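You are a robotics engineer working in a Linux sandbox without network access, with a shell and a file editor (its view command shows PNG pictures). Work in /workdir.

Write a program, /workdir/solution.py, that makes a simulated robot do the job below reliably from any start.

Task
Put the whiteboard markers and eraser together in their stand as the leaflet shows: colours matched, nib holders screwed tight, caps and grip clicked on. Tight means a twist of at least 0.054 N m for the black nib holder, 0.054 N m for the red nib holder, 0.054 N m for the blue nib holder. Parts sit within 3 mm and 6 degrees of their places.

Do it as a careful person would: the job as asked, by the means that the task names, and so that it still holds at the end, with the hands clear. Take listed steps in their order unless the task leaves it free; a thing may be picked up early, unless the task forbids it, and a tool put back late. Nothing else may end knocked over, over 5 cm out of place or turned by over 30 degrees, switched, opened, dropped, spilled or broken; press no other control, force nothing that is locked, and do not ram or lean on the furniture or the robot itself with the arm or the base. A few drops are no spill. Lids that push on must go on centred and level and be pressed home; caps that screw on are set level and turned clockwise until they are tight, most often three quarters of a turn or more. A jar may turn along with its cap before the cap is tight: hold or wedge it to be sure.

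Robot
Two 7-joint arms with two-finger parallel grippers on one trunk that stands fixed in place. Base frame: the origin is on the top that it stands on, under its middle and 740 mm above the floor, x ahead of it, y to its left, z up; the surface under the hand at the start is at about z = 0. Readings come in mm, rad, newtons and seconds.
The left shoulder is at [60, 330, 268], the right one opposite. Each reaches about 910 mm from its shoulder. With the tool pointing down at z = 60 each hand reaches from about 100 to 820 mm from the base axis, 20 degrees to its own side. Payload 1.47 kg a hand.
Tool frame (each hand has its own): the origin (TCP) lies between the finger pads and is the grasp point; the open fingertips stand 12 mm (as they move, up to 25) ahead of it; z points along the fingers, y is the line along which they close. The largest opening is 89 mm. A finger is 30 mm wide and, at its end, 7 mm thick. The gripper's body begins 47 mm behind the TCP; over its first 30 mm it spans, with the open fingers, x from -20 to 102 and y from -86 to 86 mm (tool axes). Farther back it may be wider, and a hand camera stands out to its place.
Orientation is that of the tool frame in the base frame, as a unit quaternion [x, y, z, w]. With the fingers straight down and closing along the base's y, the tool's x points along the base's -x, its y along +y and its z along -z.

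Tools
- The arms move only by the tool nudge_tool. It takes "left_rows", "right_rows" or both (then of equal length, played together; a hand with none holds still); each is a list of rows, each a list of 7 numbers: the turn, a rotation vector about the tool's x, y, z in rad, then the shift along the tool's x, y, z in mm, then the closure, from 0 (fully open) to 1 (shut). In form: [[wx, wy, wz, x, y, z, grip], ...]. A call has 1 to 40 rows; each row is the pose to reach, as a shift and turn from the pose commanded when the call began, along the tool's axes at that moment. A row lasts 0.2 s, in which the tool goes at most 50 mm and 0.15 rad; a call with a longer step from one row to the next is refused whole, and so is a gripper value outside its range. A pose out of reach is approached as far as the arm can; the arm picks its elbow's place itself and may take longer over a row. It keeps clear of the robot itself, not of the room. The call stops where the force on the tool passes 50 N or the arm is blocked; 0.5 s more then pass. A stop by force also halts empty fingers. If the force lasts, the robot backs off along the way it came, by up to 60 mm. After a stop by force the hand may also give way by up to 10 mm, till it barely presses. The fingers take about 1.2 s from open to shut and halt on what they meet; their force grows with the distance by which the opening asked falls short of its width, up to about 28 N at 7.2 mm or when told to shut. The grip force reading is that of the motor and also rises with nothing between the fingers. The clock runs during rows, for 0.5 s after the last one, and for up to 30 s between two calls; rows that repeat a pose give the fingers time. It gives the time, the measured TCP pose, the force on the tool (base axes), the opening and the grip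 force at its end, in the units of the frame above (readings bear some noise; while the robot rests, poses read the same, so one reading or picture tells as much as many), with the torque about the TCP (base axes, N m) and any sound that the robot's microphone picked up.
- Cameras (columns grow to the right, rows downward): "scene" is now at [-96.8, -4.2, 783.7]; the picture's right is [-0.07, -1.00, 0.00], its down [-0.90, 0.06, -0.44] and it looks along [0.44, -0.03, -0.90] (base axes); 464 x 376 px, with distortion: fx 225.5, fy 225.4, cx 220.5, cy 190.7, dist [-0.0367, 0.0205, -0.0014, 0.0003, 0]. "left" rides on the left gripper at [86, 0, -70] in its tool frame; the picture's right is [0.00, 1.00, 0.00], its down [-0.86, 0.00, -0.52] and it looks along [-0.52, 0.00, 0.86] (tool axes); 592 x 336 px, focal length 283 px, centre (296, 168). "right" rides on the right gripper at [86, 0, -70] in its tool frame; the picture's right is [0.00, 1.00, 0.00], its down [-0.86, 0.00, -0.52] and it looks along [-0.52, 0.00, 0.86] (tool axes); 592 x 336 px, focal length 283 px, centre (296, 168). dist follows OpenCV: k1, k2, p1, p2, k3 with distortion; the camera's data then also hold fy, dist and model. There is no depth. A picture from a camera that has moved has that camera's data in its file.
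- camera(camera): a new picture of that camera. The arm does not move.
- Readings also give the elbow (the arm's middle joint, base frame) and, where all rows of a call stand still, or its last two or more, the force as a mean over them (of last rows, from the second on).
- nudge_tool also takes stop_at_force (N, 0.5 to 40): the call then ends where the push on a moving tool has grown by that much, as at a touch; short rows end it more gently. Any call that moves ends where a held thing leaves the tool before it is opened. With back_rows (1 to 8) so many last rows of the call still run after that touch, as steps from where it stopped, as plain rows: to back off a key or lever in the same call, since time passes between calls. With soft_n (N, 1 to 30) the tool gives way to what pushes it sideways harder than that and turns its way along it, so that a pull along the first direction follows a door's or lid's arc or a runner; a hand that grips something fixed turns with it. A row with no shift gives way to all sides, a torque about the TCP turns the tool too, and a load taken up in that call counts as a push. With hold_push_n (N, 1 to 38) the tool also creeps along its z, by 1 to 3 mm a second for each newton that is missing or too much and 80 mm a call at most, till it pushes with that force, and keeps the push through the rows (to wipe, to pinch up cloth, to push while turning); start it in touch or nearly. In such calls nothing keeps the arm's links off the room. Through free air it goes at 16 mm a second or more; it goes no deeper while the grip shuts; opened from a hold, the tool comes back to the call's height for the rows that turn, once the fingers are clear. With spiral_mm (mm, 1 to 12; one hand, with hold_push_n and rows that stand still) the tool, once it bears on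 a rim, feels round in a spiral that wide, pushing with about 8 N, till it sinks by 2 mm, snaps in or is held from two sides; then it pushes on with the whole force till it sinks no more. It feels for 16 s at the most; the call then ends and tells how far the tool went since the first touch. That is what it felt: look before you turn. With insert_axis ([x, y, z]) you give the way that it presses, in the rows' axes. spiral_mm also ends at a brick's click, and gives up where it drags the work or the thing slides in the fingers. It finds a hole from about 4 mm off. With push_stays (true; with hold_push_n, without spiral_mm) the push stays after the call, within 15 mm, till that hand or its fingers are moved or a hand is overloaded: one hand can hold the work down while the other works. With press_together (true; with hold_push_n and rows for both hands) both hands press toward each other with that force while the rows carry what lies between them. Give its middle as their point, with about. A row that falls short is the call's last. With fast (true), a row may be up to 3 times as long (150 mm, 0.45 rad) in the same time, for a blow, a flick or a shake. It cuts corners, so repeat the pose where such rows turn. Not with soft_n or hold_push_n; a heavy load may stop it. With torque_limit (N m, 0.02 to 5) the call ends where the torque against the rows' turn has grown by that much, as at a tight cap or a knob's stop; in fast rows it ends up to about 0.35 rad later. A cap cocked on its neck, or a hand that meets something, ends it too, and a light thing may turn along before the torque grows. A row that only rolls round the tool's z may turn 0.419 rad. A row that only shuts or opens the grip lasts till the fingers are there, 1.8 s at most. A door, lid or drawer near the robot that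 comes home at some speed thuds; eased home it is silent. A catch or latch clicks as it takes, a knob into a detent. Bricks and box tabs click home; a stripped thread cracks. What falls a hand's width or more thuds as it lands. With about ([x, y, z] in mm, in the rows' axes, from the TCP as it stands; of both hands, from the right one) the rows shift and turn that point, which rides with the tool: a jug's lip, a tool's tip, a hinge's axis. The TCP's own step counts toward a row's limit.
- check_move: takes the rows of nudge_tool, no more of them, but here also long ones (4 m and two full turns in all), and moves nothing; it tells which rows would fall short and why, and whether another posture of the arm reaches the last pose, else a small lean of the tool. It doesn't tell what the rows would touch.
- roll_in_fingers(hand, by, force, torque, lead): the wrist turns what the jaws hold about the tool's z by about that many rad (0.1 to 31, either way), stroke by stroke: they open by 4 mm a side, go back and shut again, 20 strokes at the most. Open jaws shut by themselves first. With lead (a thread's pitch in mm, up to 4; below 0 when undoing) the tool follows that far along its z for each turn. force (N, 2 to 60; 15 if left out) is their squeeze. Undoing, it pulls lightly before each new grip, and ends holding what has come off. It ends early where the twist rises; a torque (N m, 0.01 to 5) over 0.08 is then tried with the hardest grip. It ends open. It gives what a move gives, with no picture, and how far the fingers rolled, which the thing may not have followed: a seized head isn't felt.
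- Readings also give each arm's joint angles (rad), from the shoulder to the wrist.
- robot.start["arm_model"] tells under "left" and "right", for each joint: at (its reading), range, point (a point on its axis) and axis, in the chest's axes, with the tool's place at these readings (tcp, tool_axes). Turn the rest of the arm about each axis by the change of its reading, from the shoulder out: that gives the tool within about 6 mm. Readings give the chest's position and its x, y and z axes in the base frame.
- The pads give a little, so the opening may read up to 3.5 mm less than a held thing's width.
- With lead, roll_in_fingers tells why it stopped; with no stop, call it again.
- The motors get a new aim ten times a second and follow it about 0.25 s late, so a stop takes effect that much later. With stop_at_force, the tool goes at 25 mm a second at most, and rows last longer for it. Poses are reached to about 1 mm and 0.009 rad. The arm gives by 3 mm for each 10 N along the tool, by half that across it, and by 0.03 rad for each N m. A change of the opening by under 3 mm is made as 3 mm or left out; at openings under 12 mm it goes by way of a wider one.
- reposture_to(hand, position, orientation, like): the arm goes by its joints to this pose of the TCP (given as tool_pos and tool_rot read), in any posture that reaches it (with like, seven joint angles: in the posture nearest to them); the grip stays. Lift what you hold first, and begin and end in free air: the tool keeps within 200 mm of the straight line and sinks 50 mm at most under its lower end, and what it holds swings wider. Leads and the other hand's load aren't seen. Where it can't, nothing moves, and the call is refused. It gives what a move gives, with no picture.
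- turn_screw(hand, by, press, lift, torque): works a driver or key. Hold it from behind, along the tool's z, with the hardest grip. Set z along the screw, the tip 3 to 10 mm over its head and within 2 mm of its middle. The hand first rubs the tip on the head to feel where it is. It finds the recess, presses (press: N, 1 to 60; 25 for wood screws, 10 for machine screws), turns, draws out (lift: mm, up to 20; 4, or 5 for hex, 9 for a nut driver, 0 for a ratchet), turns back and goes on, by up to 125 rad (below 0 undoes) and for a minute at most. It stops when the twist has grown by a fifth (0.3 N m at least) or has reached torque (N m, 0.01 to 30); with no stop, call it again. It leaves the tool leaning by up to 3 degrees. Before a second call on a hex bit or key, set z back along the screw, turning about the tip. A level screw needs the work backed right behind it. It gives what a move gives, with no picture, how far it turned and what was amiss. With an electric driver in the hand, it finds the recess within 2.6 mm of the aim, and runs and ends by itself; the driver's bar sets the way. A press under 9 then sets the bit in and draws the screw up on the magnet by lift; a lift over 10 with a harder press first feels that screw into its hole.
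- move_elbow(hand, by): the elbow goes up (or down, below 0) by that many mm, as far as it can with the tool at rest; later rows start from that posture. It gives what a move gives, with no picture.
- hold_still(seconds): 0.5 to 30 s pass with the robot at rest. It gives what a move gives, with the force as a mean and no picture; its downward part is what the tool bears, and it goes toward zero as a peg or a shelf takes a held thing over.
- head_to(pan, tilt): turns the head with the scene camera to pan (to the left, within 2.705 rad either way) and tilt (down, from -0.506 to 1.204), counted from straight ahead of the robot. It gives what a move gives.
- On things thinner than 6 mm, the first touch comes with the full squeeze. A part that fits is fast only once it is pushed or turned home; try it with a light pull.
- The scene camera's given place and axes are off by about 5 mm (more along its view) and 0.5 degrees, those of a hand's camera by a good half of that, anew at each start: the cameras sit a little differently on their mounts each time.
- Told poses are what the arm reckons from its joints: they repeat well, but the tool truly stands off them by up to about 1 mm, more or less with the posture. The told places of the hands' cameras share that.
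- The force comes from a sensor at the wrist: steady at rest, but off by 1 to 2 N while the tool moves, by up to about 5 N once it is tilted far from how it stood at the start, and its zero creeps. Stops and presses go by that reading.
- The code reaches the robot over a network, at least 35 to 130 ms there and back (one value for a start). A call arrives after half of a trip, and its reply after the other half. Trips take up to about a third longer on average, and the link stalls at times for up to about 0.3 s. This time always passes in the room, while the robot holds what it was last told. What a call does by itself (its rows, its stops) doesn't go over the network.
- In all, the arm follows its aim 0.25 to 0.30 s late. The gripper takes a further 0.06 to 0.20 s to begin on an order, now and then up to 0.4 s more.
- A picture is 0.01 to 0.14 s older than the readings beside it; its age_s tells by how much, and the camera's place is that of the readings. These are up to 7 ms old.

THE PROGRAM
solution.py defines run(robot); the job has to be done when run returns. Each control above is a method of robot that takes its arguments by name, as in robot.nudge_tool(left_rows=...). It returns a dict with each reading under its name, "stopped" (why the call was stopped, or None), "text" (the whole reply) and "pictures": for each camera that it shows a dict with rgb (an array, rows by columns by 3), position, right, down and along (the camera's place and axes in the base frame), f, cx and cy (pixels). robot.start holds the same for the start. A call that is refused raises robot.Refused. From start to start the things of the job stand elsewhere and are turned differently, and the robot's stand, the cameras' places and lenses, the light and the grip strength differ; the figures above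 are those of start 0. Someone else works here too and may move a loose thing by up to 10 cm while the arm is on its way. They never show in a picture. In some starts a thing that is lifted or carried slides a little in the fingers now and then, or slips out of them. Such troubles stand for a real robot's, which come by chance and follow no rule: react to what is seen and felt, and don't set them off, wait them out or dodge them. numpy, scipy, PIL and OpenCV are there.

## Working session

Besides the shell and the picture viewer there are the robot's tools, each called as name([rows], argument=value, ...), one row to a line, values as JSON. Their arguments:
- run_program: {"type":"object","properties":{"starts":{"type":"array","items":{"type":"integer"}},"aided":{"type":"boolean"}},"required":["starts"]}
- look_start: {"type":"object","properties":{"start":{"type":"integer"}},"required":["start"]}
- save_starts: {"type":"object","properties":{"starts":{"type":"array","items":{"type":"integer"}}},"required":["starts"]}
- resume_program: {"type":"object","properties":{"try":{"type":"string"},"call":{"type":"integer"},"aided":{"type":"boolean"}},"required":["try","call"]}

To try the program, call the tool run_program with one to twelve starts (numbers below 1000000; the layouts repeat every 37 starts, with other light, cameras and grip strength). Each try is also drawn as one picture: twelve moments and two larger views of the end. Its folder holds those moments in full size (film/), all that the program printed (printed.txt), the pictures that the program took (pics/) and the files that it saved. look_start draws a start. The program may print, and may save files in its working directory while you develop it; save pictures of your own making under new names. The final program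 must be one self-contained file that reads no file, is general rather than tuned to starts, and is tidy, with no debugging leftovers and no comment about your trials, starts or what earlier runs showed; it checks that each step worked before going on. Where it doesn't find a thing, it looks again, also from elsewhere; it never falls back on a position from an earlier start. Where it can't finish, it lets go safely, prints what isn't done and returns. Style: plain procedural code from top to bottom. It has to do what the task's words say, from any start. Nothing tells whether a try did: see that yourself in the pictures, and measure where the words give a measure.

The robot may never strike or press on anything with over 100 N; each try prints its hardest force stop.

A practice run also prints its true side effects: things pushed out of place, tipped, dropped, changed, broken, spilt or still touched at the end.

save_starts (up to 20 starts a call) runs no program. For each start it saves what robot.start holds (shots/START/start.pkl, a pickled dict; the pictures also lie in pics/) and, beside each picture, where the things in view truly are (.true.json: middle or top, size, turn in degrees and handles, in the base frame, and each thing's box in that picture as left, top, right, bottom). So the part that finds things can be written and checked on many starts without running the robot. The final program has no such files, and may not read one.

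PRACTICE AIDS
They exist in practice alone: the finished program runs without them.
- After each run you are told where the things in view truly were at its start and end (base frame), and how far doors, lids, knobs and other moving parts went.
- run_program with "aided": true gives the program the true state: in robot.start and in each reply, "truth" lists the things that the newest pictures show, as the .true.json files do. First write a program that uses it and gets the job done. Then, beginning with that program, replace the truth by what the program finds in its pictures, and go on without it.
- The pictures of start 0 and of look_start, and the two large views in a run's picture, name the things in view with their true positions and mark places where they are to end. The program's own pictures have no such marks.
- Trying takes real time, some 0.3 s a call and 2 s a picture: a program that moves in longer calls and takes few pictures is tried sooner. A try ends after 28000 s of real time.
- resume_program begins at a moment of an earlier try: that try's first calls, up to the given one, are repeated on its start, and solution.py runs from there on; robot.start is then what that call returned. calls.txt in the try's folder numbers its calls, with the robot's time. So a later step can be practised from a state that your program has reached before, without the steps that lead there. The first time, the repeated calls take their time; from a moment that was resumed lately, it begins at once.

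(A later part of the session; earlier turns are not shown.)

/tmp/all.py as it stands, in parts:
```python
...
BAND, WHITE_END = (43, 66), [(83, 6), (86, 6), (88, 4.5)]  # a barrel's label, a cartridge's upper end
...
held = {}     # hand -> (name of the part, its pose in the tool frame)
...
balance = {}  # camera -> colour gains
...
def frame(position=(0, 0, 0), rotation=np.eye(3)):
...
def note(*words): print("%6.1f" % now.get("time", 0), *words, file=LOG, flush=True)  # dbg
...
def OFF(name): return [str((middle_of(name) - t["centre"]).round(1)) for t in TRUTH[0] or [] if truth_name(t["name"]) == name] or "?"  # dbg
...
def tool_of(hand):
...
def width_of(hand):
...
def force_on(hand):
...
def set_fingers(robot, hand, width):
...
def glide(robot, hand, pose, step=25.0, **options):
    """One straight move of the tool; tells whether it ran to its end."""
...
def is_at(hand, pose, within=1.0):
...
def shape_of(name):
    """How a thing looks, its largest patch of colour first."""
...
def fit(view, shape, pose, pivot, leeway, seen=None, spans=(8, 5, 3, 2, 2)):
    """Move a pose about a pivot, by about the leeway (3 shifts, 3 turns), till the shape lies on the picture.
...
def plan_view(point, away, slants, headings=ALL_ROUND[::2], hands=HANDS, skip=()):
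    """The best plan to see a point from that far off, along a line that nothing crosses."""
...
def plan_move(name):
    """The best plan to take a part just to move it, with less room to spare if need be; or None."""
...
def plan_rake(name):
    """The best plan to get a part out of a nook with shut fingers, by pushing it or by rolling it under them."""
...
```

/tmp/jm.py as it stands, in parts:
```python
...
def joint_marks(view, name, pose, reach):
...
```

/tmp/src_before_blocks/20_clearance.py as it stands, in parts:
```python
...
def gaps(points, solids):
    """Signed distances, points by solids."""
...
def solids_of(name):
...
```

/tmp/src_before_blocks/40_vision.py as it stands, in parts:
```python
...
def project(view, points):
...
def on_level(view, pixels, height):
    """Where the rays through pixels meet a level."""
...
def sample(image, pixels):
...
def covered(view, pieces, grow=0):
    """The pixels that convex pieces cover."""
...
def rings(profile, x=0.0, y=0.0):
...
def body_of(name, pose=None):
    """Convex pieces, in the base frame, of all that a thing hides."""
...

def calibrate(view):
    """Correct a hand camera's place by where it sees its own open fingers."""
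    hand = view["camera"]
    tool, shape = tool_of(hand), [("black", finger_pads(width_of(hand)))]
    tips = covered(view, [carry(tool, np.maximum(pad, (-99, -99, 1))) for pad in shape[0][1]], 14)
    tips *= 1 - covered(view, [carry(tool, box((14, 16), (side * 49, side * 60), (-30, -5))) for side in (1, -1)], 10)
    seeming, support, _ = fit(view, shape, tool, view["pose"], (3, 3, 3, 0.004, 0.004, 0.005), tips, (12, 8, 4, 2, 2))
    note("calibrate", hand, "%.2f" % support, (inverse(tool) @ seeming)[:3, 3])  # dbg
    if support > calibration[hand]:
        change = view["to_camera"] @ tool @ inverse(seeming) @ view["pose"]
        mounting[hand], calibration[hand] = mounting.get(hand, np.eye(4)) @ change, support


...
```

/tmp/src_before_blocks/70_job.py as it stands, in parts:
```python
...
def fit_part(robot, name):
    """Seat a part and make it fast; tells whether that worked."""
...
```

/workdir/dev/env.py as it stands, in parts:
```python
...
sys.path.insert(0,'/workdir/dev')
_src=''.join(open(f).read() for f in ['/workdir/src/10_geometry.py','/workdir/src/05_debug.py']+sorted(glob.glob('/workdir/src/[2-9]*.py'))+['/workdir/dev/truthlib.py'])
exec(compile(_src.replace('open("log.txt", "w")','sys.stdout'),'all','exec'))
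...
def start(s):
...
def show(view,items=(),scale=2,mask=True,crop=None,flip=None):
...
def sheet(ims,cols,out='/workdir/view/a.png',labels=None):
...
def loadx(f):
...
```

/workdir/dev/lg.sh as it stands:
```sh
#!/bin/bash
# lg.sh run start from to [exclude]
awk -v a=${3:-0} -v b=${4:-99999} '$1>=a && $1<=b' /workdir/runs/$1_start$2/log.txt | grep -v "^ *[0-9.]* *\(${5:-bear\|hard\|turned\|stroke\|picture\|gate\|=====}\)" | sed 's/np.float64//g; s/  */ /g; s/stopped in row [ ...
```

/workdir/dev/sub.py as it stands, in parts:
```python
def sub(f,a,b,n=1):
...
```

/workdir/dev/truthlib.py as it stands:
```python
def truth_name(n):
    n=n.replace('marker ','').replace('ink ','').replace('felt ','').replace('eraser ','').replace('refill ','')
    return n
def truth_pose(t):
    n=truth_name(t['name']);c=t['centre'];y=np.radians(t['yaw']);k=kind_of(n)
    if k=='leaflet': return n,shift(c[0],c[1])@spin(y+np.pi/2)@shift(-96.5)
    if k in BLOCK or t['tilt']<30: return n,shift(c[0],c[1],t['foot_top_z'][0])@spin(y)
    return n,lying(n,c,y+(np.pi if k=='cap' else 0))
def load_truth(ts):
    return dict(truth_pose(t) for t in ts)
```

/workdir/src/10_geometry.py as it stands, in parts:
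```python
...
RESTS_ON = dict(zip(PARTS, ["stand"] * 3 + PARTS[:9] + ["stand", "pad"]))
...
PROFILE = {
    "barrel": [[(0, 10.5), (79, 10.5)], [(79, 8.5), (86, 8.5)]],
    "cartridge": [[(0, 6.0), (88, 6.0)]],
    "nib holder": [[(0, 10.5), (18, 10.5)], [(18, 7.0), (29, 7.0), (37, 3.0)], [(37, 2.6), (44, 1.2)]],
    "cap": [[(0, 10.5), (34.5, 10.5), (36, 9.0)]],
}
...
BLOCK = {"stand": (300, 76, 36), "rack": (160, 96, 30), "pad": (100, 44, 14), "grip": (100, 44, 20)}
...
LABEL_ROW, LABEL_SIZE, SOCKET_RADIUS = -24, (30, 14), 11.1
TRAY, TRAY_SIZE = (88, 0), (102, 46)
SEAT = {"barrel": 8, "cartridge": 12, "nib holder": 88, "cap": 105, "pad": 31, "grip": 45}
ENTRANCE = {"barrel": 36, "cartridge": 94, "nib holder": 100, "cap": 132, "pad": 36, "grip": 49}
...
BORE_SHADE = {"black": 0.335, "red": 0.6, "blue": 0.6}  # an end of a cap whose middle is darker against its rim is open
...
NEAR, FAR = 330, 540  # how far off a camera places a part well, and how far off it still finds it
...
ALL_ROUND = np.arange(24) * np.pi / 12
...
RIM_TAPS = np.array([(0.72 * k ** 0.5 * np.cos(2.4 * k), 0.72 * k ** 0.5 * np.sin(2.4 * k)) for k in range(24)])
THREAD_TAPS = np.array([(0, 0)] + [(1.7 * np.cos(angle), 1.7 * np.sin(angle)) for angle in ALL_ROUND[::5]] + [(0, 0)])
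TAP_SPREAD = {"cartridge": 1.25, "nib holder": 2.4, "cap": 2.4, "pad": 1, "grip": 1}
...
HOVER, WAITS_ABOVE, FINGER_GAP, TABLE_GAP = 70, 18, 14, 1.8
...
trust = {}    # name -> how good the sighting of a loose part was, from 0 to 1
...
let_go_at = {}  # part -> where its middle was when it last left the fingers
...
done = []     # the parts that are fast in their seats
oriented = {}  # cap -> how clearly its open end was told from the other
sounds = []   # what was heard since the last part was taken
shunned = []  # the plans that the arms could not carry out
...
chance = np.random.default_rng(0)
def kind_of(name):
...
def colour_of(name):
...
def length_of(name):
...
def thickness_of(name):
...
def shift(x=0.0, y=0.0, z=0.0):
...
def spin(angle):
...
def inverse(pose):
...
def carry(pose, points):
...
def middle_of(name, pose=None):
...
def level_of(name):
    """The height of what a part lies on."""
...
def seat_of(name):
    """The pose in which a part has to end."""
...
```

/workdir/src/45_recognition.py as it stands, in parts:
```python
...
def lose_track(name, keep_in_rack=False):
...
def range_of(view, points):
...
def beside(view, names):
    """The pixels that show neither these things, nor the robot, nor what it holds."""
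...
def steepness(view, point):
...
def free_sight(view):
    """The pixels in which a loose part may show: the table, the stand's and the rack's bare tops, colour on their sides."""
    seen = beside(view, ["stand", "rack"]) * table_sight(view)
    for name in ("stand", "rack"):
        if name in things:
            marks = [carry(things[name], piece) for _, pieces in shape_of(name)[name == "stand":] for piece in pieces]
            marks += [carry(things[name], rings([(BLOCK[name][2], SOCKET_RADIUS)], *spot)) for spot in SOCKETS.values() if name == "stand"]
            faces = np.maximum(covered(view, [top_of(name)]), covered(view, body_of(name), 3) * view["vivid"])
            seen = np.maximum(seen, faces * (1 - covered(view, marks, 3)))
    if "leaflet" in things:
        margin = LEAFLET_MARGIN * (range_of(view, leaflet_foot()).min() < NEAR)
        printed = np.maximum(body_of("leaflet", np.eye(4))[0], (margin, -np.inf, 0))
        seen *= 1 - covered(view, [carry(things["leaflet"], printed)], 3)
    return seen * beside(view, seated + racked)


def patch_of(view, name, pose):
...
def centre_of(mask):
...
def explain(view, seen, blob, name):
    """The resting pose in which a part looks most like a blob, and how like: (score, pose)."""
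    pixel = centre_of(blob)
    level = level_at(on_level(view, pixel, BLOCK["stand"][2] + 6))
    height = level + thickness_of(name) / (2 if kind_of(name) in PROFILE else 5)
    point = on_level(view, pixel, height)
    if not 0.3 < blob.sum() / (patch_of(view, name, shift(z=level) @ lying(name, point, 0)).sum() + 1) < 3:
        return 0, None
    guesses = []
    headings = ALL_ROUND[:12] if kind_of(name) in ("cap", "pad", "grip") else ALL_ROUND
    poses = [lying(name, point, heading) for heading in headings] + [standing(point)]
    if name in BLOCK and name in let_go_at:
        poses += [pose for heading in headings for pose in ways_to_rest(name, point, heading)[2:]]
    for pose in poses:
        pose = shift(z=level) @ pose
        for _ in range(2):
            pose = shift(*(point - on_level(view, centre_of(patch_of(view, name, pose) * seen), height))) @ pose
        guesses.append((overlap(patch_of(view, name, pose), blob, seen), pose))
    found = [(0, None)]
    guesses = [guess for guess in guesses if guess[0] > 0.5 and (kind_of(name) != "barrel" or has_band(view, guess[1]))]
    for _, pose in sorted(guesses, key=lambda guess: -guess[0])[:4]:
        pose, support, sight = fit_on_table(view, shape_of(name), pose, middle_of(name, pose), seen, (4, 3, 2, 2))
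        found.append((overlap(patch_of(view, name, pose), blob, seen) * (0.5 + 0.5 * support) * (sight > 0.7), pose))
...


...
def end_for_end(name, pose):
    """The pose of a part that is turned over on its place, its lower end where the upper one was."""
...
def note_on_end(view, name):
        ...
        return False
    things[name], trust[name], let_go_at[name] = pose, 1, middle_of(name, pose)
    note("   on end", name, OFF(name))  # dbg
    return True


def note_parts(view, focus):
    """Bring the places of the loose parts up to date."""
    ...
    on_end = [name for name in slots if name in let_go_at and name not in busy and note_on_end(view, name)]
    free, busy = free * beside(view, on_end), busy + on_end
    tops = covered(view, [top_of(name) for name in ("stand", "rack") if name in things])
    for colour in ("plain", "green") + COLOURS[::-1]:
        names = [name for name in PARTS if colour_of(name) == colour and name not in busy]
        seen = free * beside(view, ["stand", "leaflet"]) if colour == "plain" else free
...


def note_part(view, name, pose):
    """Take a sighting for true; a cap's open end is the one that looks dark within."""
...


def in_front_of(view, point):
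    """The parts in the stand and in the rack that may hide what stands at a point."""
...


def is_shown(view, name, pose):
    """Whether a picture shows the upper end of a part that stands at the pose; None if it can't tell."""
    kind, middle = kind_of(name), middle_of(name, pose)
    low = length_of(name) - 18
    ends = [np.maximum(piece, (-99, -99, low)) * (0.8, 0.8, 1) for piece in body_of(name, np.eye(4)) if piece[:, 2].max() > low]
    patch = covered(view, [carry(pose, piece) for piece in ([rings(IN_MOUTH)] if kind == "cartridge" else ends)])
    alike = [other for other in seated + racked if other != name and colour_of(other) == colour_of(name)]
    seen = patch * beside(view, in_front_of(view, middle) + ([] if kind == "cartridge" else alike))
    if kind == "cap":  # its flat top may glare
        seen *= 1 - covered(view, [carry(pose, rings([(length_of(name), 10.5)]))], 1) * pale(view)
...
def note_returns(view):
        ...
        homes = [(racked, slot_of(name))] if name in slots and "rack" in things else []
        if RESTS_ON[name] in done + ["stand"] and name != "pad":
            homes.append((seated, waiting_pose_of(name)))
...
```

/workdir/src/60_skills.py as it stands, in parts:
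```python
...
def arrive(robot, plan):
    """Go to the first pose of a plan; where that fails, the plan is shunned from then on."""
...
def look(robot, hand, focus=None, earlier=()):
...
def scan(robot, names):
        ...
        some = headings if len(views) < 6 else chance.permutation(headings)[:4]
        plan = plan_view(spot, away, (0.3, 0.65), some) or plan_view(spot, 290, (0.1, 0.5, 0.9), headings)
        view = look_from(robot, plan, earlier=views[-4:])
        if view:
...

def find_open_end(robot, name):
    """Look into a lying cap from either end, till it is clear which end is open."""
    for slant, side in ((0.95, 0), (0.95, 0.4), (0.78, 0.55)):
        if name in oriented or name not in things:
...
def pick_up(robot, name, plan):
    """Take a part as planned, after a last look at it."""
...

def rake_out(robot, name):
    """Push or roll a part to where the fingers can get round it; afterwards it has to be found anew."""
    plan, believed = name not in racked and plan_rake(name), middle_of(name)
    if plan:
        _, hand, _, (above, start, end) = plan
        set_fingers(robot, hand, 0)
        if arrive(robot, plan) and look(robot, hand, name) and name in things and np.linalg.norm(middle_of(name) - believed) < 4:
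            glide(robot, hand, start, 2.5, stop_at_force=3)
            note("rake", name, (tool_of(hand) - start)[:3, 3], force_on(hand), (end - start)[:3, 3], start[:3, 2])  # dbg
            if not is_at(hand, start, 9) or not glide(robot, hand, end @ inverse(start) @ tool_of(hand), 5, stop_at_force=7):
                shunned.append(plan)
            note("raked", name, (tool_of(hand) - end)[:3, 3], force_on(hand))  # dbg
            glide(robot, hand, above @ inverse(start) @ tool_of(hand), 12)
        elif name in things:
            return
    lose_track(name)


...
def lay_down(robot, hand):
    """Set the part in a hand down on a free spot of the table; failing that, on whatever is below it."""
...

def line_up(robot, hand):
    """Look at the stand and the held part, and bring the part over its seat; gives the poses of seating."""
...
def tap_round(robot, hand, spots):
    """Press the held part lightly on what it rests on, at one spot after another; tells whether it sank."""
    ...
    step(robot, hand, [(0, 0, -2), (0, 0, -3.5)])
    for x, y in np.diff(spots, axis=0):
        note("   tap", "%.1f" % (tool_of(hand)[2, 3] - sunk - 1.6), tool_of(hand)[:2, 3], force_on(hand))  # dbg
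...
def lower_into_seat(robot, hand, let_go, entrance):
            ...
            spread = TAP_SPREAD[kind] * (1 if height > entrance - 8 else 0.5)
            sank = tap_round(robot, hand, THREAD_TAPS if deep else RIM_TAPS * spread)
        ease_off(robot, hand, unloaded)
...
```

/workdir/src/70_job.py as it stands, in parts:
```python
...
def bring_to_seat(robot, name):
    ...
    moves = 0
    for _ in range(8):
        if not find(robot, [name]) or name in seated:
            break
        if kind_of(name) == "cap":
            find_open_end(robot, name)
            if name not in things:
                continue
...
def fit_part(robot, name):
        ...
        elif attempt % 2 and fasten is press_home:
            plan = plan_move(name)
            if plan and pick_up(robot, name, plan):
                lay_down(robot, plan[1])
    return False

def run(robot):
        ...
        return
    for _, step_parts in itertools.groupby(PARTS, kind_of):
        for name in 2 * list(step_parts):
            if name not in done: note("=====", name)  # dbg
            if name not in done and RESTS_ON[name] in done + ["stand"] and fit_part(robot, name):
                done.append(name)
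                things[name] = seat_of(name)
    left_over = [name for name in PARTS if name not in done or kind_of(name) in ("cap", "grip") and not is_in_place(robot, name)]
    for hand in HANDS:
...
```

```bash
cd /workdir; cp -r src /tmp/src_ctx10; cat > /tmp/e.py <<'EOF'
exec(open('/workdir/dev/sub.py').read())
sub('10_geometry.py','''TRAY, TRAY_SIZE = (88, 0), (102, 46)
''','''TRAY = (88, 0)
JOINT, BOSS = (35, 12), 4  # half the size of the pad's boss and of the grip's recess; the boss's height
''')
sub('10_geometry.py','''THREAD_TAPS = np.array([(0, 0)] + [(1.7 * np.cos(angle), 1.7 * np.sin(angle)) for angle in ALL_ROUND[::5]] + [(0, 0)])''',
'''THREAD_TAPS = np.array([(0, 0)] + [(radius * np.cos(angle), radius * np.sin(angle))
                                   for radius, stride in ((1.7, 5), (3.3, 3)) for angle in ALL_ROUND[::stride]])''')
sub('10_geometry.py','''oriented = {}  # cap -> how clearly its open end was told from the other''','''oriented = {}  # cap or block -> how clearly its lower end was told from the upper one''')
sub('40_vision.py','''def calibrate(view):''','''def joint_marks(view, name, pose, reach):
    """For the spots round a pose's origin: above 0 where the outline of a block's joint lies round them, 0 if unseen."""
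    x, y = np.meshgrid(np.arange(-reach - 45, reach + 46), np.arange(-reach - 18, reach + 19), indexing="ij")
    pixels = project(view, carry(pose, np.stack([x, y, 0 * x], -1)))
    shade = cv2.GaussianBlur(np.log(sample(view["rgb"].sum(2), pixels) + 0.05), (0, 0), 0.8)
    edges = np.minimum(np.hypot(*np.gradient(shade)), 0.05)
    off_rim = np.maximum(abs(x) - JOINT[0], abs(y) - JOINT[1])[reach:-reach, reach:-reach]
    rim = np.exp(-(off_rim / 2.2) ** 2).astype(np.float32)
    halves = [cv2.matchTemplate(edges[:, half], rim[:, half], cv2.TM_CCOEFF_NORMED) for half in (slice(-18), slice(18, None))]
    in_sight = cv2.blur(sample(view["seen"] * view["maps"][colour_of(name)], pixels), rim.shape[::-1])[45:-45, 18:-18]
    return (np.minimum(*halves) - 0.2) * (in_sight > 0.88)


def calibrate(view):''')
sub('45_recognition.py','''    return seen * beside(view, seated + racked)
''','''    on_pad = view["vivid"] * beside(view, [name for name in seated + racked if name != "pad"])
    return seen * np.maximum(beside(view, seated + racked), on_pad)
''')
sub('45_recognition.py','''    for name in ("stand", "rack"):
        if name in things and (abs(carry(inverse(things[name]), point)[:2]) < np.array(BLOCK[name][:2]) / 2 - 2).all():
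            return BLOCK[name][2]
''','''    for name in ["pad"] * ("pad" in seated) + ["stand", "rack"]:
        if name in things and (abs(carry(inverse(things[name]), point)[:2]) < np.array(BLOCK[name][:2]) / 2 - 2).all():
            return ENTRANCE["grip"] if name == "pad" else BLOCK[name][2]
''')
sub('45_recognition.py','''    height = level + thickness_of(name) / (2 if kind_of(name) in PROFILE else 5)
    point = on_level(view, pixel, height)
''','''    point = on_level(view, pixel, level + 10)
''')
sub('45_recognition.py','''        pose = shift(z=level) @ pose
        for _ in range(2):
            pose = shift(*(point - on_level(view, centre_of(patch_of(view, name, pose) * seen), height))) @ pose
''','''        aim = on_level(view, pixel, level + middle_of(name, pose)[2])
        pose = shift(*(aim - middle_of(name, pose))) @ pose
        for _ in range(2):
            pose = shift(*(aim - on_level(view, centre_of(patch_of(view, name, pose) * seen), aim[2]))) @ pose
''')
sub('45_recognition.py','''def note_parts(view, focus):''','''def note_on_stand(view):
    """The pad may have dropped on the stand, from whose grey only its boss tells it."""
    plane = things["stand"] @ shift(*TRAY, BLOCK["stand"][2] + length_of("pad") + 1)
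    if range_of(view, plane[:3, 3]) < NEAR and steepness(view, plane[:3, 3]) > 0.5:
        poses = [plane @ spin(heading) for heading in np.arange(0, np.pi, 0.05)]
        marks = np.array([joint_marks(view, "pad", pose, 65) for pose in poses])
        turn, x, y = np.unravel_index(marks.argmax(), marks.shape)
        if marks.max() > 0.15:
            things["pad"], trust["pad"] = poses[turn] @ shift(x - 65, y - 65, -length_of("pad") - 1), 1
            note("   on stand", "%.2f" % marks.max(), OFF("pad"))  # dbg


def note_parts(view, focus):''')
sub('45_recognition.py','''    free, busy = free * beside(view, on_end), busy + on_end
''','''    free, busy = free * beside(view, on_end), busy + on_end
    if "pad" in let_go_at and "pad" not in busy and ("pad" not in things or level_of("pad") > 30):
        note_on_stand(view)
''')
s=open('/workdir/src/45_recognition.py').read()
a=s.index('def note_part(view, name, pose):'); b=s.index('def in_front_of')
s=s[:a]+'''def hollowness(view, name, facing):
    """Above 0 if the end of a cap or a block that faces the camera looks like its lower one, below 0 if like the upper."""
    if name in BLOCK:
        return joint_marks(view, name, facing @ shift(z=-BOSS * (name == "pad")), 3).max() * (-2 if name == "pad" else 2)
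    bore, inner, outer = (covered(view, [carry(facing, rings([(0, radius)]))]) > 0 for radius in (5, 7.5, 9.5))
    if abs(facing[2, 2]) > 0.9 or (outer > inner).sum() <= 20 or not bore.any() or view["seen"][outer].mean() < 0.9:
        return 0
    within, rim = (np.median(view["rgb"].sum(2)[patch]) + 1e-3 for patch in (bore, outer > inner))
    return np.log(BORE_SHADE[colour_of(name)] * rim / within)


def note_part(view, name, pose):
    """Take a sighting for true; which way round a cap or a block lies is told by the clearest look at it."""
    reversible = kind_of(name) in ("cap", "pad", "grip")
    if name not in things or np.linalg.norm(middle_of(name, pose) - middle_of(name)) > 20:
        oriented.pop(name, None)
    elif reversible:
        alike = [turned @ spin(turn) for turned in (pose, end_for_end(name, pose)) for turn in (0, np.pi)[:1 + (name in BLOCK)]]
        pose = max(alike, key=lambda turned: (turned * things[name])[:3, :3].sum(0) @ (name in BLOCK, 0, 1))
    things[name] = pose
    away = range_of(view, middle_of(name))
    end_on = (middle_of(name) - view["pose"][:3, 3]) @ pose[:3, 2] / away
    if reversible and abs(end_on) > 0.5 and away < NEAR:
        facing = pose if end_on > 0 else end_for_end(name, pose)
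        sign = hollowness(view, name, facing)
        note("   hollow", name, "%.2f %.2f" % (sign, end_on))  # dbg
        if abs(sign) > max(oriented.get(name, 0), 0.15):
            things[name], oriented[name] = facing if sign > 0 else end_for_end(name, facing), abs(sign)
    note("   noted", name, OFF(name), "r %.0f" % away, "oriented" * (name in oriented), things[name][2, :3] if name in BLOCK else "")  # dbg


'''+s[b:]
open('/workdir/src/45_recognition.py','w').write(s)
sub('45_recognition.py','''    kind, middle = kind_of(name), middle_of(name, pose)
    low = length_of(name) - 18
''','''    kind, middle = kind_of(name), middle_of(name, pose)
    if kind == "pad":
        mark = joint_marks(view, name, pose @ shift(z=length_of(name) + BOSS), 2).max()
        note("   shown", name, "%.2f" % mark)  # dbg
        return None if abs(mark) < 0.075 or range_of(view, middle) > NEAR else bool(mark > 0)
    low = length_of(name) - 18
''')
sub('45_recognition.py','''+ ["stand"] and name != "pad":''','''+ ["stand"] and name not in BLOCK:''')
sub('60_skills.py','''        plan = plan_view(spot, away, (0.3, 0.65), some) or plan_view(spot, 290, (0.1, 0.5, 0.9), headings)
''','''        if len(views) % 5 == 2 and missing[0] in let_go_at and "stand" in things:
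            spot, away, some = middle_of(missing[0], seat_of(missing[0])), 240, chance.permutation(headings)[:4]
        plan = plan_view(spot, away, (0.3, 0.65), some) or plan_view(spot, 290, (0.1, 0.5, 0.9), headings)
''')
sub('60_skills.py','''def find_open_end(robot, name):
    """Look into a lying cap from either end, till it is clear which end is open."""
''','''def tell_ends_apart(robot, name):
    """Look at a lying cap, or at a block on edge, from either end, till it is clear which is the lower one."""
''')
sub('60_skills.py','''    things[name], trust[name], let_go_at[name] = pose, 1, middle_of(name, pose)
    set_fingers(robot, hand, width_of(hand) + FINGER_GAP)
''','''    things[name], trust[name], let_go_at[name] = pose, 1, middle_of(name, pose)
    if name in BLOCK:  # it may topple, and has to be looked at again
        del trust[name]
        oriented.pop(name, None)
    set_fingers(robot, hand, width_of(hand) + FINGER_GAP)
''')
sub('60_skills.py','''    for x, y in np.diff(spots, axis=0):''','''    for x, y in np.diff(spots, axis=0, append=spots[:1]):''')
sub('60_skills.py','''            sank = tap_round(robot, hand, THREAD_TAPS if deep else RIM_TAPS * spread)''','''            sank = tap_round(robot, hand, THREAD_TAPS[:6 if height < 0.7 else None] if deep else RIM_TAPS * spread)''')
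sub('60_skills.py','''def rake_out(robot, name):
    """Push or roll a part to where the fingers can get round it; afterwards it has to be found anew."""
    plan, believed = name not in racked and plan_rake(name), middle_of(name)
    if plan:
        _, hand, _, (above, start, end) = plan
        set_fingers(robot, hand, 0)
        if arrive(robot, plan) and look(robot, hand, name) and name in things and np.linalg.norm(middle_of(name) - believed) < 4:
            glide(robot, hand, start, 2.5, stop_at_force=3)
            note("rake", name, (tool_of(hand) - start)[:3, 3], force_on(hand), (end - start)[:3, 3], start[:3, 2])  # dbg
            if not is_at(hand, start, 9) or not glide(robot, hand, end @ inverse(start) @ tool_of(hand), 5, stop_at_force=7):
                shunned.append(plan)
            note("raked", name, (tool_of(hand) - end)[:3, 3], force_on(hand))  # dbg
            glide(robot, hand, above @ inverse(start) @ tool_of(hand), 12)
        elif name in things:
            return
    lose_track(name)
''','''def rake_out(robot, name, plan):
    """Push or roll a part to where the fingers can get round it; afterwards it has to be found anew."""
    (_, hand, _, (above, start, end)), believed = plan, middle_of(name)
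    set_fingers(robot, hand, 0)
    if arrive(robot, plan) and look(robot, hand, name) and name in things and np.linalg.norm(middle_of(name) - believed) < 4:
        glide(robot, hand, start, 2.5, stop_at_force=3)
        note("rake", name, (tool_of(hand) - start)[:3, 3], force_on(hand), (end - start)[:3, 3], start[:3, 2])  # dbg
        if not is_at(hand, start, 9) or not glide(robot, hand, end @ inverse(start) @ tool_of(hand), 5, stop_at_force=7):
            shunned.append(plan)
        note("raked", name, (tool_of(hand) - end)[:3, 3], force_on(hand))  # dbg
        glide(robot, hand, above @ inverse(start) @ tool_of(hand), 12)
        lose_track(name)
''')
sub('60_skills.py','''def line_up(robot, hand):''','''def move_aside(robot, name):
    """Take a part and set it down on a free spot; tells whether there was a way to take it."""
    plan = plan_move(name)
    if plan and pick_up(robot, name, plan):
        lay_down(robot, plan[1])
    return bool(plan)


def make_room(robot, name):
    """Free a part that the fingers can't get round: move its loose neighbours away, or else rake it out."""
    away = {other: gaps(np.vstack(body_of(other)), np.array(solids_of(name))).min()
            for other in PARTS if other in things and other not in [name, *seated, *racked]}
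    if not any(move_aside(robot, other) for other in sorted(away, key=away.get) if away[other] < 40):
        plan = name not in racked and plan_rake(name)
        if plan:
            rake_out(robot, name, plan)
        elif not any(move_aside(robot, other) for other in sorted(away, key=away.get) if 40 <= away[other] < 90):
            lose_track(name)


def line_up(robot, hand):''')
sub('70_job.py','''    for _ in range(8):''','''    for _ in range(10):''')
sub('70_job.py','''        if kind_of(name) == "cap":
            find_open_end(robot, name)
''','''        if kind_of(name) in ("cap", "pad", "grip") and abs(things[name][2, 2]) < 0.5:
            tell_ends_apart(robot, name)
''')
sub('70_job.py','''            rake_out(robot, name)''','''            make_room(robot, name)''')
sub('70_job.py','''            plan = plan_move(name)
            if plan and pick_up(robot, name, plan):
                lay_down(robot, plan[1])
''','''            move_aside(robot, name)
''')
sub('70_job.py','''    for _, step_parts in itertools.groupby(PARTS, kind_of):
        for name in 2 * list(step_parts):
            if name not in done: note("=====", name)  # dbg
            if name not in done and RESTS_ON[name] in done + ["stand"] and fit_part(robot, name):
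                done.append(name)
                things[name] = seat_of(name)
''','''    steps = [list(parts) for _, parts in itertools.groupby(PARTS, kind_of)]
    for name in [name for parts in steps for name in 2 * parts] + PARTS:  # what fails is tried again
        if name not in done: note("=====", name)  # dbg
        if name not in done and RESTS_ON[name] in done + ["stand"] and fit_part(robot, name):
            done.append(name)
            things[name] = seat_of(name)
''')
EOF
python3 /tmp/e.py; grep -n TRAY_SIZE src/*.py; cat src/20_clearance.py | sed -n 1,131p; W=150 dev/lg.sh 046 367 0 9999 'bear\|follow\|picture\|noted\|shown\|hard\|turned\|stroke\|shade\|calib' | grep -n "black cartridge" | head
```

```text
# -------------------------------------------------------------------------------------- clearance
# A solid is a box with rounded edges, packed as one row: middle, axes, half sizes, radius.

def solid(pose, half, radius=0.0):
    return np.concatenate([pose[:3, 3], pose[:3, :3].ravel(), half, [radius]])


def rod(start, end, radius):
    start, end = np.array(start, float), np.array(end, float)
    along = end - start
    axes = rotation_z(heading_of(along)) @ rotation_y(np.arctan2(np.hypot(*along[:2]), along[2]))
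    return solid(frame((start + end) / 2, axes), (0, 0, np.linalg.norm(along) / 2), radius)


def gaps(points, solids):
    """Signed distances, points by solids."""
    axes = solids[:, 3:12].reshape(-1, 3, 3)
    local = points @ np.hstack(axes) - np.einsum("mi,mij->mj", solids[:, :3], axes).ravel()
    over = abs(local).reshape(len(points), -1, 3) - solids[:, 12:15]
    deepest = np.maximum(np.maximum(over[..., 0], over[..., 1]), over[..., 2])
    outside = np.maximum(over, 0)
    return np.sqrt(np.einsum("nmi,nmi->nm", outside, outside)) + np.minimum(deepest, 0) - solids[:, 15]


POLE = np.array([(-3.0, 0, 120), (-175, 0, 780)])
MAST = np.array([rod(*POLE, 20), solid(shift(-2, 0, 22), (16, 16, 0), 27),
                 rod((-2, 0, 40), (-2, 0, 85), 36), solid(shift(-12, 0, 110), (78, 16, 6), 8),
                 solid(shift(-145, 0, 790), (30, 30, 10), 50)])
FEET = np.array([part for x, y, _ in SHOULDER.values()
                 for part in (solid(shift(x, y, -30), (12, 12, 0), 56), rod((x, y, 25), (x - 85, y, 25), 24))])
COLUMN = {hand: rod(shoulder - 225 * UP, shoulder, 52)[None] for hand, shoulder in SHOULDER.items()}


def solids_of(name):
    kind, pose = kind_of(name), things[name]
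    if kind == "leaflet":
        depth, height = LEAFLET_TOP
        board = pose @ shift(depth / 2, 0, height / 2) @ tip_over(np.arctan2(depth, height))
        return [solid(board, (3, LEAFLET_WIDTH / 2, np.hypot(depth, height) / 2), 8),
                solid(pose @ shift(0.75 * LEAFLET_FOOT, 0, 60), (LEAFLET_FOOT / 4, LEAFLET_WIDTH / 2, 60), 8)]
    if kind in BLOCK:
        half, doubt = np.array(BLOCK[kind]) / 2, 2.5 * (kind == "rack")
        return [solid(pose @ shift(z=half[2] - doubt), half, 1.5 + doubt)]
    radius = thickness_of(name) / 2
    return [solid(pose @ shift(z=length_of(name) / 2), (0, 0, length_of(name) / 2 - radius / 2), radius + 1.5)]


def obstacles(skip=(), cautious=True):
    """The solids of all that is known; while a tall thing is missing, it may be anywhere on the table."""
    rows = [row for name in things if name not in skip for row in solids_of(name)]
    unknown = cautious and ("stand" not in things or (racked and "rack" not in things))
    return np.array(rows + [solid(shift(z=150 * bool(unknown) - 500), (5000, 5000, 500))] + room.get("walls", []))


def fingertips(width):
    """How far the fingertips stand ahead of the TCP."""
    return np.interp(width, (0, 21, 45, 62, FULLY_OPEN), (24.7, 25.3, 23.6, 20.9, 12.5))


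def hand_balls(width, load=None):
    """Balls over the gripper and its load, in the tool frame: x, y, z, radius, room to keep."""
    tips, half = fingertips(width), width / 2
    finger = [(x, half + 3.5, tips - 3.5, 3.5, 0) for x in (-11.5, -4, 4, 11.5)]
    finger += [(x, half + 4, tips - 11, 4, 0) for x in (-11, 0, 11)]
    finger += [(x, half + 6, tips - back, 6.5, 1) for x in (-9, 9) for back in (22, 33, 44)]
    root = np.array([0, half + 13, tips - 54, 13, 3])
    knuckle = np.array([0, 43 + 0.37 * width, -37 - 0.35 * width, 13, 3])
    finger = np.array(finger + [root, (root + knuckle) / 2, knuckle])
    balls = [np.c_[PALM_BALLS, np.full(len(PALM_BALLS), 5)], finger, finger * (1, -1, 1, 1, 1)]
    if load:
        name, grasp = load
        if kind_of(name) in BLOCK:
            radius, spots = 10, [(x, y, 10) for x in (-41, -14, 14, 41) for y in (-13, 13)]
        else:
            radius = thickness_of(name) / 2
            spots = [(0, 0, z) for z in np.linspace(radius, length_of(name) - radius, 6)]
        balls.append(np.c_[carry(grasp, spots), np.tile((radius, 0), (len(spots), 1))])
    return np.vstack(balls)


def hand_room(pose, balls, solids):
    """The least gap between the gripper alone and the solids, the mast and the arms' feet."""
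    points = carry(pose, balls[:, :3])
    gap = gaps(points, np.vstack([solids, MAST, FEET])) - (balls[:, 3] + balls[:, 4])[:, None]
    return gap.min()


def arm_balls(hand, many, balls):
    """The centres (postures by balls by 3), radii and links of the balls over an arm and its hand."""
    origins, frames = forward(hand, many)
    links = np.r_[ARM_BALLS[:, 0], np.full(len(balls), 7)].astype(int)
    local = np.vstack([ARM_BALLS[:, 1:4] * (1, -SIDE[hand], 1), balls[:, :3]])
    centres = origins[:, links] + np.einsum("nbij,bj->nbi", frames[:, links], local)
    return centres, np.r_[ARM_BALLS[:, 4], balls[:, 3]], links


def arm_solids(hand, joints=None):
    balls = np.vstack([PALM_BALLS, [(0, y, z, 36) for y in (-42, 42) for z in (-50, -8)]])
    posture = joints_of(hand) if joints is None else joints
    centres, radii, _ = arm_balls(hand, posture[None], balls)
    return np.array([solid(frame(centre), (0, 0, 0), radius) for centre, radius in zip(centres[0], radii)])


def least_gap(centres, radii, solids):
    """For each posture, the least gap between its balls and the solids."""
    middle = centres.mean(0)
    reach = np.linalg.norm(centres - middle, axis=2).max(0) + radii + 50
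    close = gaps(middle, solids) < reach[:, None]
    if not close.any():
        return np.full(len(centres), 50.0)
    chosen = close.any(1)
    gap = gaps(centres[:, chosen].reshape(-1, 3), solids[close.any(0)]).min(1)
    return np.minimum((gap.reshape(len(centres), -1) - radii[chosen]).min(1), 50)


def clearance(hand, many, balls, solids, other_arm, caution=1.0):
    """For each posture, the room that is left beyond the margins, to the room and to the robot."""
    centres, radii, links = arm_balls(hand, many, balls)
    margins = np.r_[np.where(ARM_BALLS[:, 0] > 1, caution * LINK_MARGIN, 0), balls[:, 4]]
    moving = links > 0
    to_room = least_gap(centres[:, moving], (radii + margins)[moving], solids)
    to_mast = least_gap(centres[:, moving], radii[moving], np.vstack([MAST, FEET])) - caution * MAST_MARGIN
    coarse, radii = (links < 7) | (radii > 12), radii + 6 * (radii < 15)
    to_other = least_gap(centres[:, moving], radii[moving], other_arm)
    first, second = np.nonzero((links[:, None] - links[None] >= 3) & (coarse | (np.arange(len(links)) % 3 == 0))[:, None])
    between = np.linalg.norm(centres[:, first] - centres[:, second], axis=2) - radii[first] - radii[second]
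    near_wrist = (links[first] == 7) & (links[second] == 4)
    to_self = (between + 18 * near_wrist).min(1)
    return np.minimum(np.minimum(to_room, to_mast), np.minimum(to_other, to_self) - caution * BODY_MARGIN)


26: 195.1 ===== black cartridge
27: 195.1 plan black cartridge right (0.75, (0.12), (0.48))
28: 210.2 gripped black cartridge right 12.0 [ 0.56 -0.66 0.02] [ 0. 0.1 -0.2]
55: 274.1 hold black cartridge [-2.67 0.15 0.37] 4 w 12.0 
59: 279.0 hold black cartridge [-2.43 -0.33 0.51] 4 w 12.0 
61: 280.6 hold black cartridge [-2.39 0.11 0.27] 4 w 12.0 
63: 282.3 hold black cartridge [-2.77 0.14 0.39] 4 w 12.0 
65: 283.9 hold black cartridge [-2.12 0.35 0.2 ] 4 w 12.0 
67: 285.5 hold black cartridge [-3.08 0.5 0.27] 4 w 12.0 
69: 287.2 hold black cartridge [-2.72 0.05 0.47] 4 w 12.0 
```

```bash
cd /workdir; W=120 dev/lg.sh 046 367 195 420 'bear\|follow\|noted\|hard\|turned\|stroke\|shade\|calib' | awk '/ tap /{n++; if(n%4!=1) next} /hold/{m++; if(m%5!=1) next} {print}' | head -70
```

```text
 195.1 picture 15 right
 195.1 shown blue barrel 1.00
 195.1 ===== black cartridge
 195.1 plan black cartridge right (0.75, (0.12), (0.48))
 204.1 picture 16 right
 210.2 gripped black cartridge right 12.0 [ 0.56 -0.66 0.02] [ 0. 0.1 -0.2]
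 221.5 picture 17 right
 225.0 down cartridge True [ 0.52 0.32 65.74] [0.1 0. 0.9] 12.0
 226.0 tap -0.3 [ 231.8 -311.5] [-0.2 -0.4 6.7]
 232.6 tap -0.2 [ 230.5 -312.1] [-0.6 -0.3 6.9]
 239.1 tap -0.4 [ 234.6 -310.9] [-0.1 -0.7 6.7]
 245.7 tap -0.2 [ 229.1 -313.8] [-0.4 -0.4 6.7]
 252.2 tap -0.6 [ 234.6 -309.5] [-0.4 0. 5.9]
 258.8 tap -0.3 [ 229.8 -315. ] [-0.6 -0.4 7. ]
 265.4 picture 18 right
 267.2 picture 19 right
 271.4 down cartridge True [ 0.3 0.27 65.74] [-0.1 0.3 0.9] 12.0
 274.1 hold black cartridge [-2.67 0.15 0.37] 4 w 12.0 
 274.1 tap -0.3 [ 226.9 -312.6] [-0.9 -0.7 7.2]
 280.6 tap -0.3 [ 229.5 -313.7] [-0.8 -0.5 6.6]
 285.5 hold black cartridge [-3.08 0.5 0.27] 4 w 12.0 
 287.2 tap -0.2 [ 224.9 -311.8] [-0.5 -0.3 7.3]
 293.3 hold black cartridge [-2.17 0.24 0.62] 4 w 12.0 
 293.3 down cartridge True [-2.1 -1.83 59.84] [-0.2 0.4 1. ] 12.0
 294.4 tap -0.3 [ 224.9 -314.5] [-1.4 -0.9 7.3]
 300.9 hold black cartridge [-3.56 0.12 0.21] 5 w 12.0 
 300.9 tap -3.8 [ 222.6 -314.6] [ 0.1 -0.3 -0.2]
 305.9 down cartridge True [-4.7 -2.13 7.64] [-0.8 0.4 0.7] 12.0
 309.8 picture 20 right
 309.8 shown black cartridge 0.10
 313.9 picture 21 right
 316.1 picture 22 right
 316.1 shown black cartridge 0.03
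 316.1 NOT IN PLACE black cartridge
 316.1 find 1 black cartridge spot [ 275. -350. 10.] doubt 1652
 318.6 picture 23 right
 318.6 find 1 black cartridge spot [ 100. -275. 10.] doubt 1507
 343.4 picture 24 left
 343.4 shown black cartridge 0.00
 343.4 shown black cartridge 0.00
 343.4 find 1 black cartridge spot [ 75. -500. 10.] doubt 1437
 359.3 picture 25 right
 359.3 find 1 black cartridge spot [300. -25. 10.] doubt 1291
 365.6 *  None ['heard: thud']
 366.4 picture 26 right
 366.4 find 1 black cartridge spot [ 550. -500. 10.] doubt 1120
 370.3 picture 27 right
 370.3 find 1 black cartridge spot [ 500. -250. 10.] doubt 887
 372.4 picture 28 right
 372.4 shown black cartridge 0.00
 372.4 find 1 black cartridge spot [75. 75. 10.] doubt 857
 376.8 picture 29 right
 376.8 find 1 black cartridge spot [675. 75. 10.] doubt 740
 388.6 picture 30 left
 388.6 find 1 black cartridge spot [350. 325. 10.] doubt 574
 394.2 picture 31 left
 394.2 find 1 black cartridge spot [ 725. -200. 10.] doubt 437
 405.4 picture 32 right
 405.4 find 1 black cartridge spot [ 50. 400. 10.] doubt 378
 413.8 picture 33 left
 413.8 find 1 black cartridge spot [ 125. -350. 10.] doubt 338
```

```bash
cd /workdir; cat > /tmp/v.py <<'EOF'
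exec(open('/workdir/dev/env.py').read())
note=lambda *a:None
ims=[];lab=[]
for i in (16,17,18,19):
    balance.clear(); v,d,T=loadx('/workdir/runs/046_start367/v%03d.pkl'%i)
    for t in d['truth']:
        if t['name'] in('black ink cartridge','black marker barrel'): print(i,t['name'],t['centre'],t['tilt'],t['yaw'])
    it=[]
    c=carry(seat_of('black barrel'),(0,0,100))
    for h,(n,g) in held.items():
        it.append((shape_of(n),tool_of(h)@g,(255,255,0))); print('   held',middle_of(n,tool_of(h)@g),'seat',seat_of('black barrel')[:3,3], 'tool x',tool_of(h)[:3,0],'z',tool_of(h)[:3,2])
    if i>16: ims.append(show(v,it+[(shape_of('black barrel'),things['black barrel'],(0,255,255))],3,False,(c,180))); lab.append(i)
sheet(ims,3,labels=lab)
EOF
python3 /tmp/v.py; for r in 039 045 046; do for f in runs/${r}_start*/log.txt; do awk '/=====/{if(c)printf "%d/%d ", n, d; c=($0~/cartridge/); n=0; d=0} / tap /{n++} /down cartridge/{d++}' $f; printf "| "; done; echo; done
```

```text
16 black marker barrel [226.0, -312.0, 51.0] 0 150.0
16 black ink cartridge [205.0, 110.0, 49.0] 0 -83.0
17 black marker barrel [226.0, -312.0, 51.0] 0 150.0
17 black ink cartridge [225.0, -313.0, 157.0] 1 -73.0
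   held [ 225.72 -313.22  156.37] seat [ 225.87 -313.03    8.  ] tool x [ 0.94  0.17 -0.3 ] z [-0.3  -0.06 -0.95]
18 black marker barrel [226.0, -311.0, 51.0] 0 151.0
18 black ink cartridge [223.0, -318.0, 157.0] 4 -73.0
   held [ 225.72 -317.42  156.17] seat [ 225.83 -313.13    8.  ] tool x [ 0.94  0.17 -0.3 ] z [-0.3  -0.06 -0.95]
19 black marker barrel [226.0, -311.0, 51.0] 0 151.0
19 black ink cartridge [224.0, -314.0, 156.0] 3 -73.0
   held [ 226.34 -313.13  156.  ] seat [ 225.81 -313.1     8.  ] tool x [ 0.94  0.17 -0.29] z [-0.29 -0.05 -0.96]
0/1 4/2 4/2 | 0/1 0/1 0/1 | 0/1 0/1 0/1 | 0/1 2/2 0/1 | 0/1 0/1 2/2 | 0/1 0/1 0/1 | | 0/1 0/1 0/1 | 1/2 0/1 0/1 | 0/1 2/2 0/1 | 
0/1 0/1 0/1 | 0/1 0/1 0/1 | 0/1 0/1 0/1 | 5/2 0/1 0/1 | 0/1 10/2 0/1 | 0/1 0/1 0/1 | 0/1 2/2 0/1 | 14/2 0/1 0/1 | 0/1 4/2 0/0 0/0 | 0/1 0/1 0/1 | 
0/1 0/1 0/1 | 0/1 12/2 0/1 | 0/1 0/1 0/1 | 0/1 2/2 0/1 | 0/1 0/1 0/1 | 5/2 0/1 0/1 | 0/1 0/1 0/1 | 7/2 0/1 0/1 | 3/2 0/1 5/2 | 41/4 0/1 0/1 0/0 | 
```

View /workdir/view/a.png

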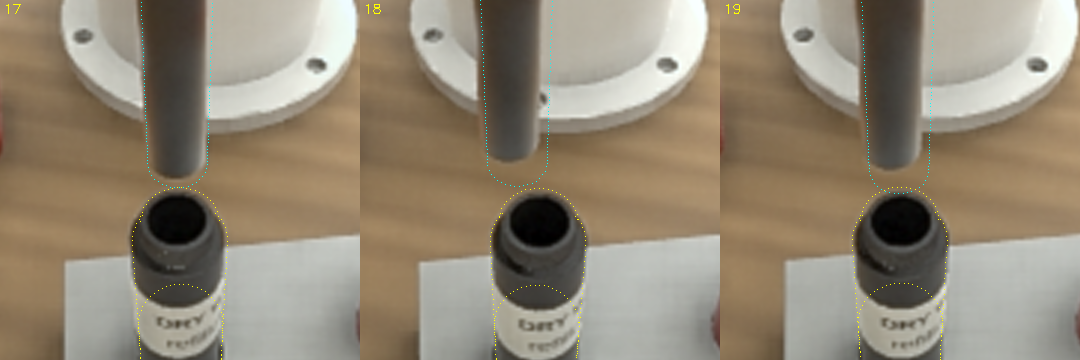

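```bash
cd /workdir; cat > dev/t_cart.py <<'EOF'
exec(open('/workdir/dev/env.py').read())
note=lambda *a:None
import re
np.set_printoptions(precision=1)
rows=[]
for r in ('039','045','046'):
  for L in sorted(glob.glob(f'/workdir/runs/{r}_start*/log.txt')):
    lines=open(L).read().splitlines(); pic=None
    for k,l in enumerate(lines):
        if ' picture ' in l: pic=int(l.split()[2]); first=True
        if 'down cartridge' in l and first:
            first=False
            taps=[]; j=k+1
            while j<len(lines) and 'picture' not in lines[j]:
                if ' tap ' in lines[j]: taps.append(np.array(re.findall(r'\[(.*?)\]',lines[j])[0].split(),float))
                j+=1
            balance.clear(); v,d,T=loadx(L[:-7]+'v%03d.pkl'%pic)
            h=v['camera']; n,g=held[h]; tool=tool_of(h); pose=tool@g
            pivot=frame(carry(pose,(0,0,81)),tool[:3,:3])
            p2,s,si=fit(v,shape_of(n)[:1],pose,pivot,(0,0.5,0,0.01,0.05,0),None,(10,6,3,2))
            tip=(p2-pose)[:3,3]
            # barrel mouth
            b=RESTS_ON[n]; bp=things[b]; seen=v['seen']*(1-covered(v,body_of(n,p2),3))
            b2,s2,si2=fit(v,[("any",body_of(b,np.eye(4)))] if 0 else [(colour_of(b),[rings([(BAND[1],10.5),(79,10.5)]),rings([(79,8.5),(86,8.5)])])],bp,bp,(0,0,0,0.02,0.02,0),seen,(4,3,2))
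            mouth=carry(b2,(0,0,86))-carry(bp,(0,0,86))
            ax=np.array([tool[:2,0]/np.linalg.norm(tool[:2,0]),tool[:2,1]])
            went=ax@(taps[-1]-taps[0]) if taps else np.zeros(2)
            rows.append((len(taps),L[14:-8],n[:4],ax@tip[:2],s,si,ax@mouth[:2],s2,went))
for r in sorted(rows,key=lambda r:r[0])[-24:]: print(r[0],r[1],r[2],'tip',r[3],'%.2f %.2f'%r[4:6],'mouth',r[6],'%.2f'%r[7],'need',r[6]-r[3],'went',r[8])
Z=[r for r in rows if r[0]==0]
print(len(Z),'tip',np.percentile([r[3] for r in Z],[0,10,50,90,100],axis=0).T,'\nmouth',np.percentile([r[6] for r in Z],[0,10,50,90,100],axis=0).T,'\nneed',np.percentile([r[6]-r[3] for r in Z],[0,10,50,90,100],axis=0).T, np.percentile([r[4] for r in Z],[0,10,50,90,100])*100)
EOF
OMP_NUM_THREADS=1 python3 dev/t_cart.py
```

```text
0 046_start350 red  tip [10.9 -0.1] 0.19 0.64 mouth [0. 0.] 0.00 need [-10.9   0.1] went [0. 0.]
0 046_start350 blue tip [-7.2  1.4] 0.49 0.68 mouth [-0.9  0. ] 0.88 need [ 6.3 -1.3] went [0. 0.]
0 046_start363 red  tip [-5.3  0.4] 0.77 0.73 mouth [-0.2  0.5] 0.51 need [5.2 0.1] went [0. 0.]
0 046_start367 red  tip [-2.3  0.8] 0.46 0.31 mouth [-2.1  0.6] 0.87 need [ 0.2 -0.2] went [0. 0.]
0 046_start367 blue tip [-10.6   1.4] 0.62 0.68 mouth [-1.8 -1. ] 0.54 need [ 8.8 -2.4] went [0. 0.]
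1 039_start122 blac tip [-5.2 -0.3] 0.00 0.11 mouth [0.7 0.2] 0.83 need [5.9 0.6] went [0. 0.]
2 039_start103 red  tip [-0.9  0.6] 0.14 0.64 mouth [-1.1  0.1] 1.00 need [-0.2 -0.5] went [ 0.6 -1.4]
2 039_start105 blue tip [-5.1 -0.6] 0.43 0.69 mouth [-0.8 -1.3] 1.00 need [ 4.3 -0.7] went [-2.   0.4]
2 039_start133 red  tip [-7.8  1. ] 0.66 0.71 mouth [-0.9  0.3] 0.69 need [ 6.9 -0.7] went [-0.9 -1.1]
2 045_start302 red  tip [-6.2  0.4] 0.78 0.72 mouth [-0.3 -0.3] 0.94 need [ 5.9 -0.7] went [-0.9 -1.6]
2 046_start335 red  tip [-11.6   0.6] 0.51 0.69 mouth [-0.5  0.4] 0.27 need [11.1 -0.3] went [-1.4 -0.7]
3 046_start363 blac tip [-1.   0.4] 0.33 0.63 mouth [-1.9 -1.8] 1.00 need [-1.  -2.2] went [ 0.7 -1.8]
4 039_start100 red  tip [-6.   0.9] 0.54 0.72 mouth [ 0.2 -1.2] 0.60 need [ 6.2 -2.1] went [ 0.2 -2.3]
4 039_start100 blue tip [-6.9  0.6] 0.70 0.72 mouth [ 0.5 -0.2] 0.59 need [ 7.3 -0.8] went [ 0.7 -1.9]
4 045_start304 red  tip [ 0.3 -0.1] 0.03 0.66 mouth [-1.5  2. ] 0.80 need [-1.8  2.1] went [ 0.9 -1.1]
5 045_start260 blac tip [0. 0.] 0.00 0.00 mouth [-0.6  1.3] 0.95 need [-0.6  1.3] went [-3.5  0.8]
5 046_start346 blac tip [-7.6  0.7] 0.75 0.68 mouth [-0.4 -0.4] 0.92 need [ 7.2 -1.1] went [-2.5 -2.1]
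5 046_start363 blue tip [-1.7 -0.8] 0.77 0.53 mouth [-1.5  0.7] 0.94 need [0.1 1.5] went [-1.2  1.7]
7 046_start350 blac tip [-7.2  1. ] 0.48 0.70 mouth [-1.1 -0.7] 0.88 need [ 6.1 -1.7] went [-0.4 -1.9]
10 045_start300 red  tip [-7.1 -0.9] 0.58 0.67 mouth [-1.5  0. ] 0.90 need [5.6 1. ] went [-3.   1.5]
12 046_start304 red  tip [ 8.9 -0.5] 0.21 0.66 mouth [-0.2  1. ] 0.40 need [-9.   1.4] went [ 3.7 -1. ]
14 045_start303 blac tip [-8.   0.2] 0.55 0.64 mouth [-0.1  2. ] 0.95 need [7.9 1.9] went [0.9 3.6]
18 046_start367 blac tip [-4.8  0.1] 0.53 0.11 mouth [-0.5 -0.4] 0.77 need [ 4.3 -0.5] went [-5.7  1.1]
23 046_start367 blac tip [-2.2  0.1] 0.45 0.13 mouth [-1.1  0.7] 0.82 need [1.1 0.6] went [-2.9 -2.9]
68 tip [[-11.4  -8.3  -5.8  -0.3  10.9]
 [ -0.9  -0.6   0.1   0.8   1.4]] 
mouth [[-2.3 -1.4 -0.8  0.1  0.9]
 [-2.5 -0.9  0.   0.7  3.3]] 
need [[-10.9  -0.6   5.2   7.9  11.1]
 [ -2.4  -1.3  -0.1   0.7   4.1]] [ 0.  42.5 58.  76.7 95.2]
```

```bash
cd /workdir; cat >> dev/t_cart.py <<'EOF'
sheet(IMS[:80:4],10,labels=LAB[:80:4])
EOF
python3 - <<'EOF'
s=open('/workdir/dev/t_cart.py').read()
s=s.replace("rows=[]","rows=[];IMS=[];LAB=[]").replace("            rows.append(","            IMS.append(show(v,[(shape_of(n)[:1],pose,(255,255,0))],2.5,True,(carry(pose,(0,0,5)),110))[:,55:165]); LAB.append('%d %.0f'%(len(taps),(ax@tip[:2])[0]))\n            rows.append(")
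open('/workdir/dev/t_cart.py','w').write(s)
EOF
OMP_NUM_THREADS=1 python3 dev/t_cart.py >/dev/null
```

```text
(no output)
```

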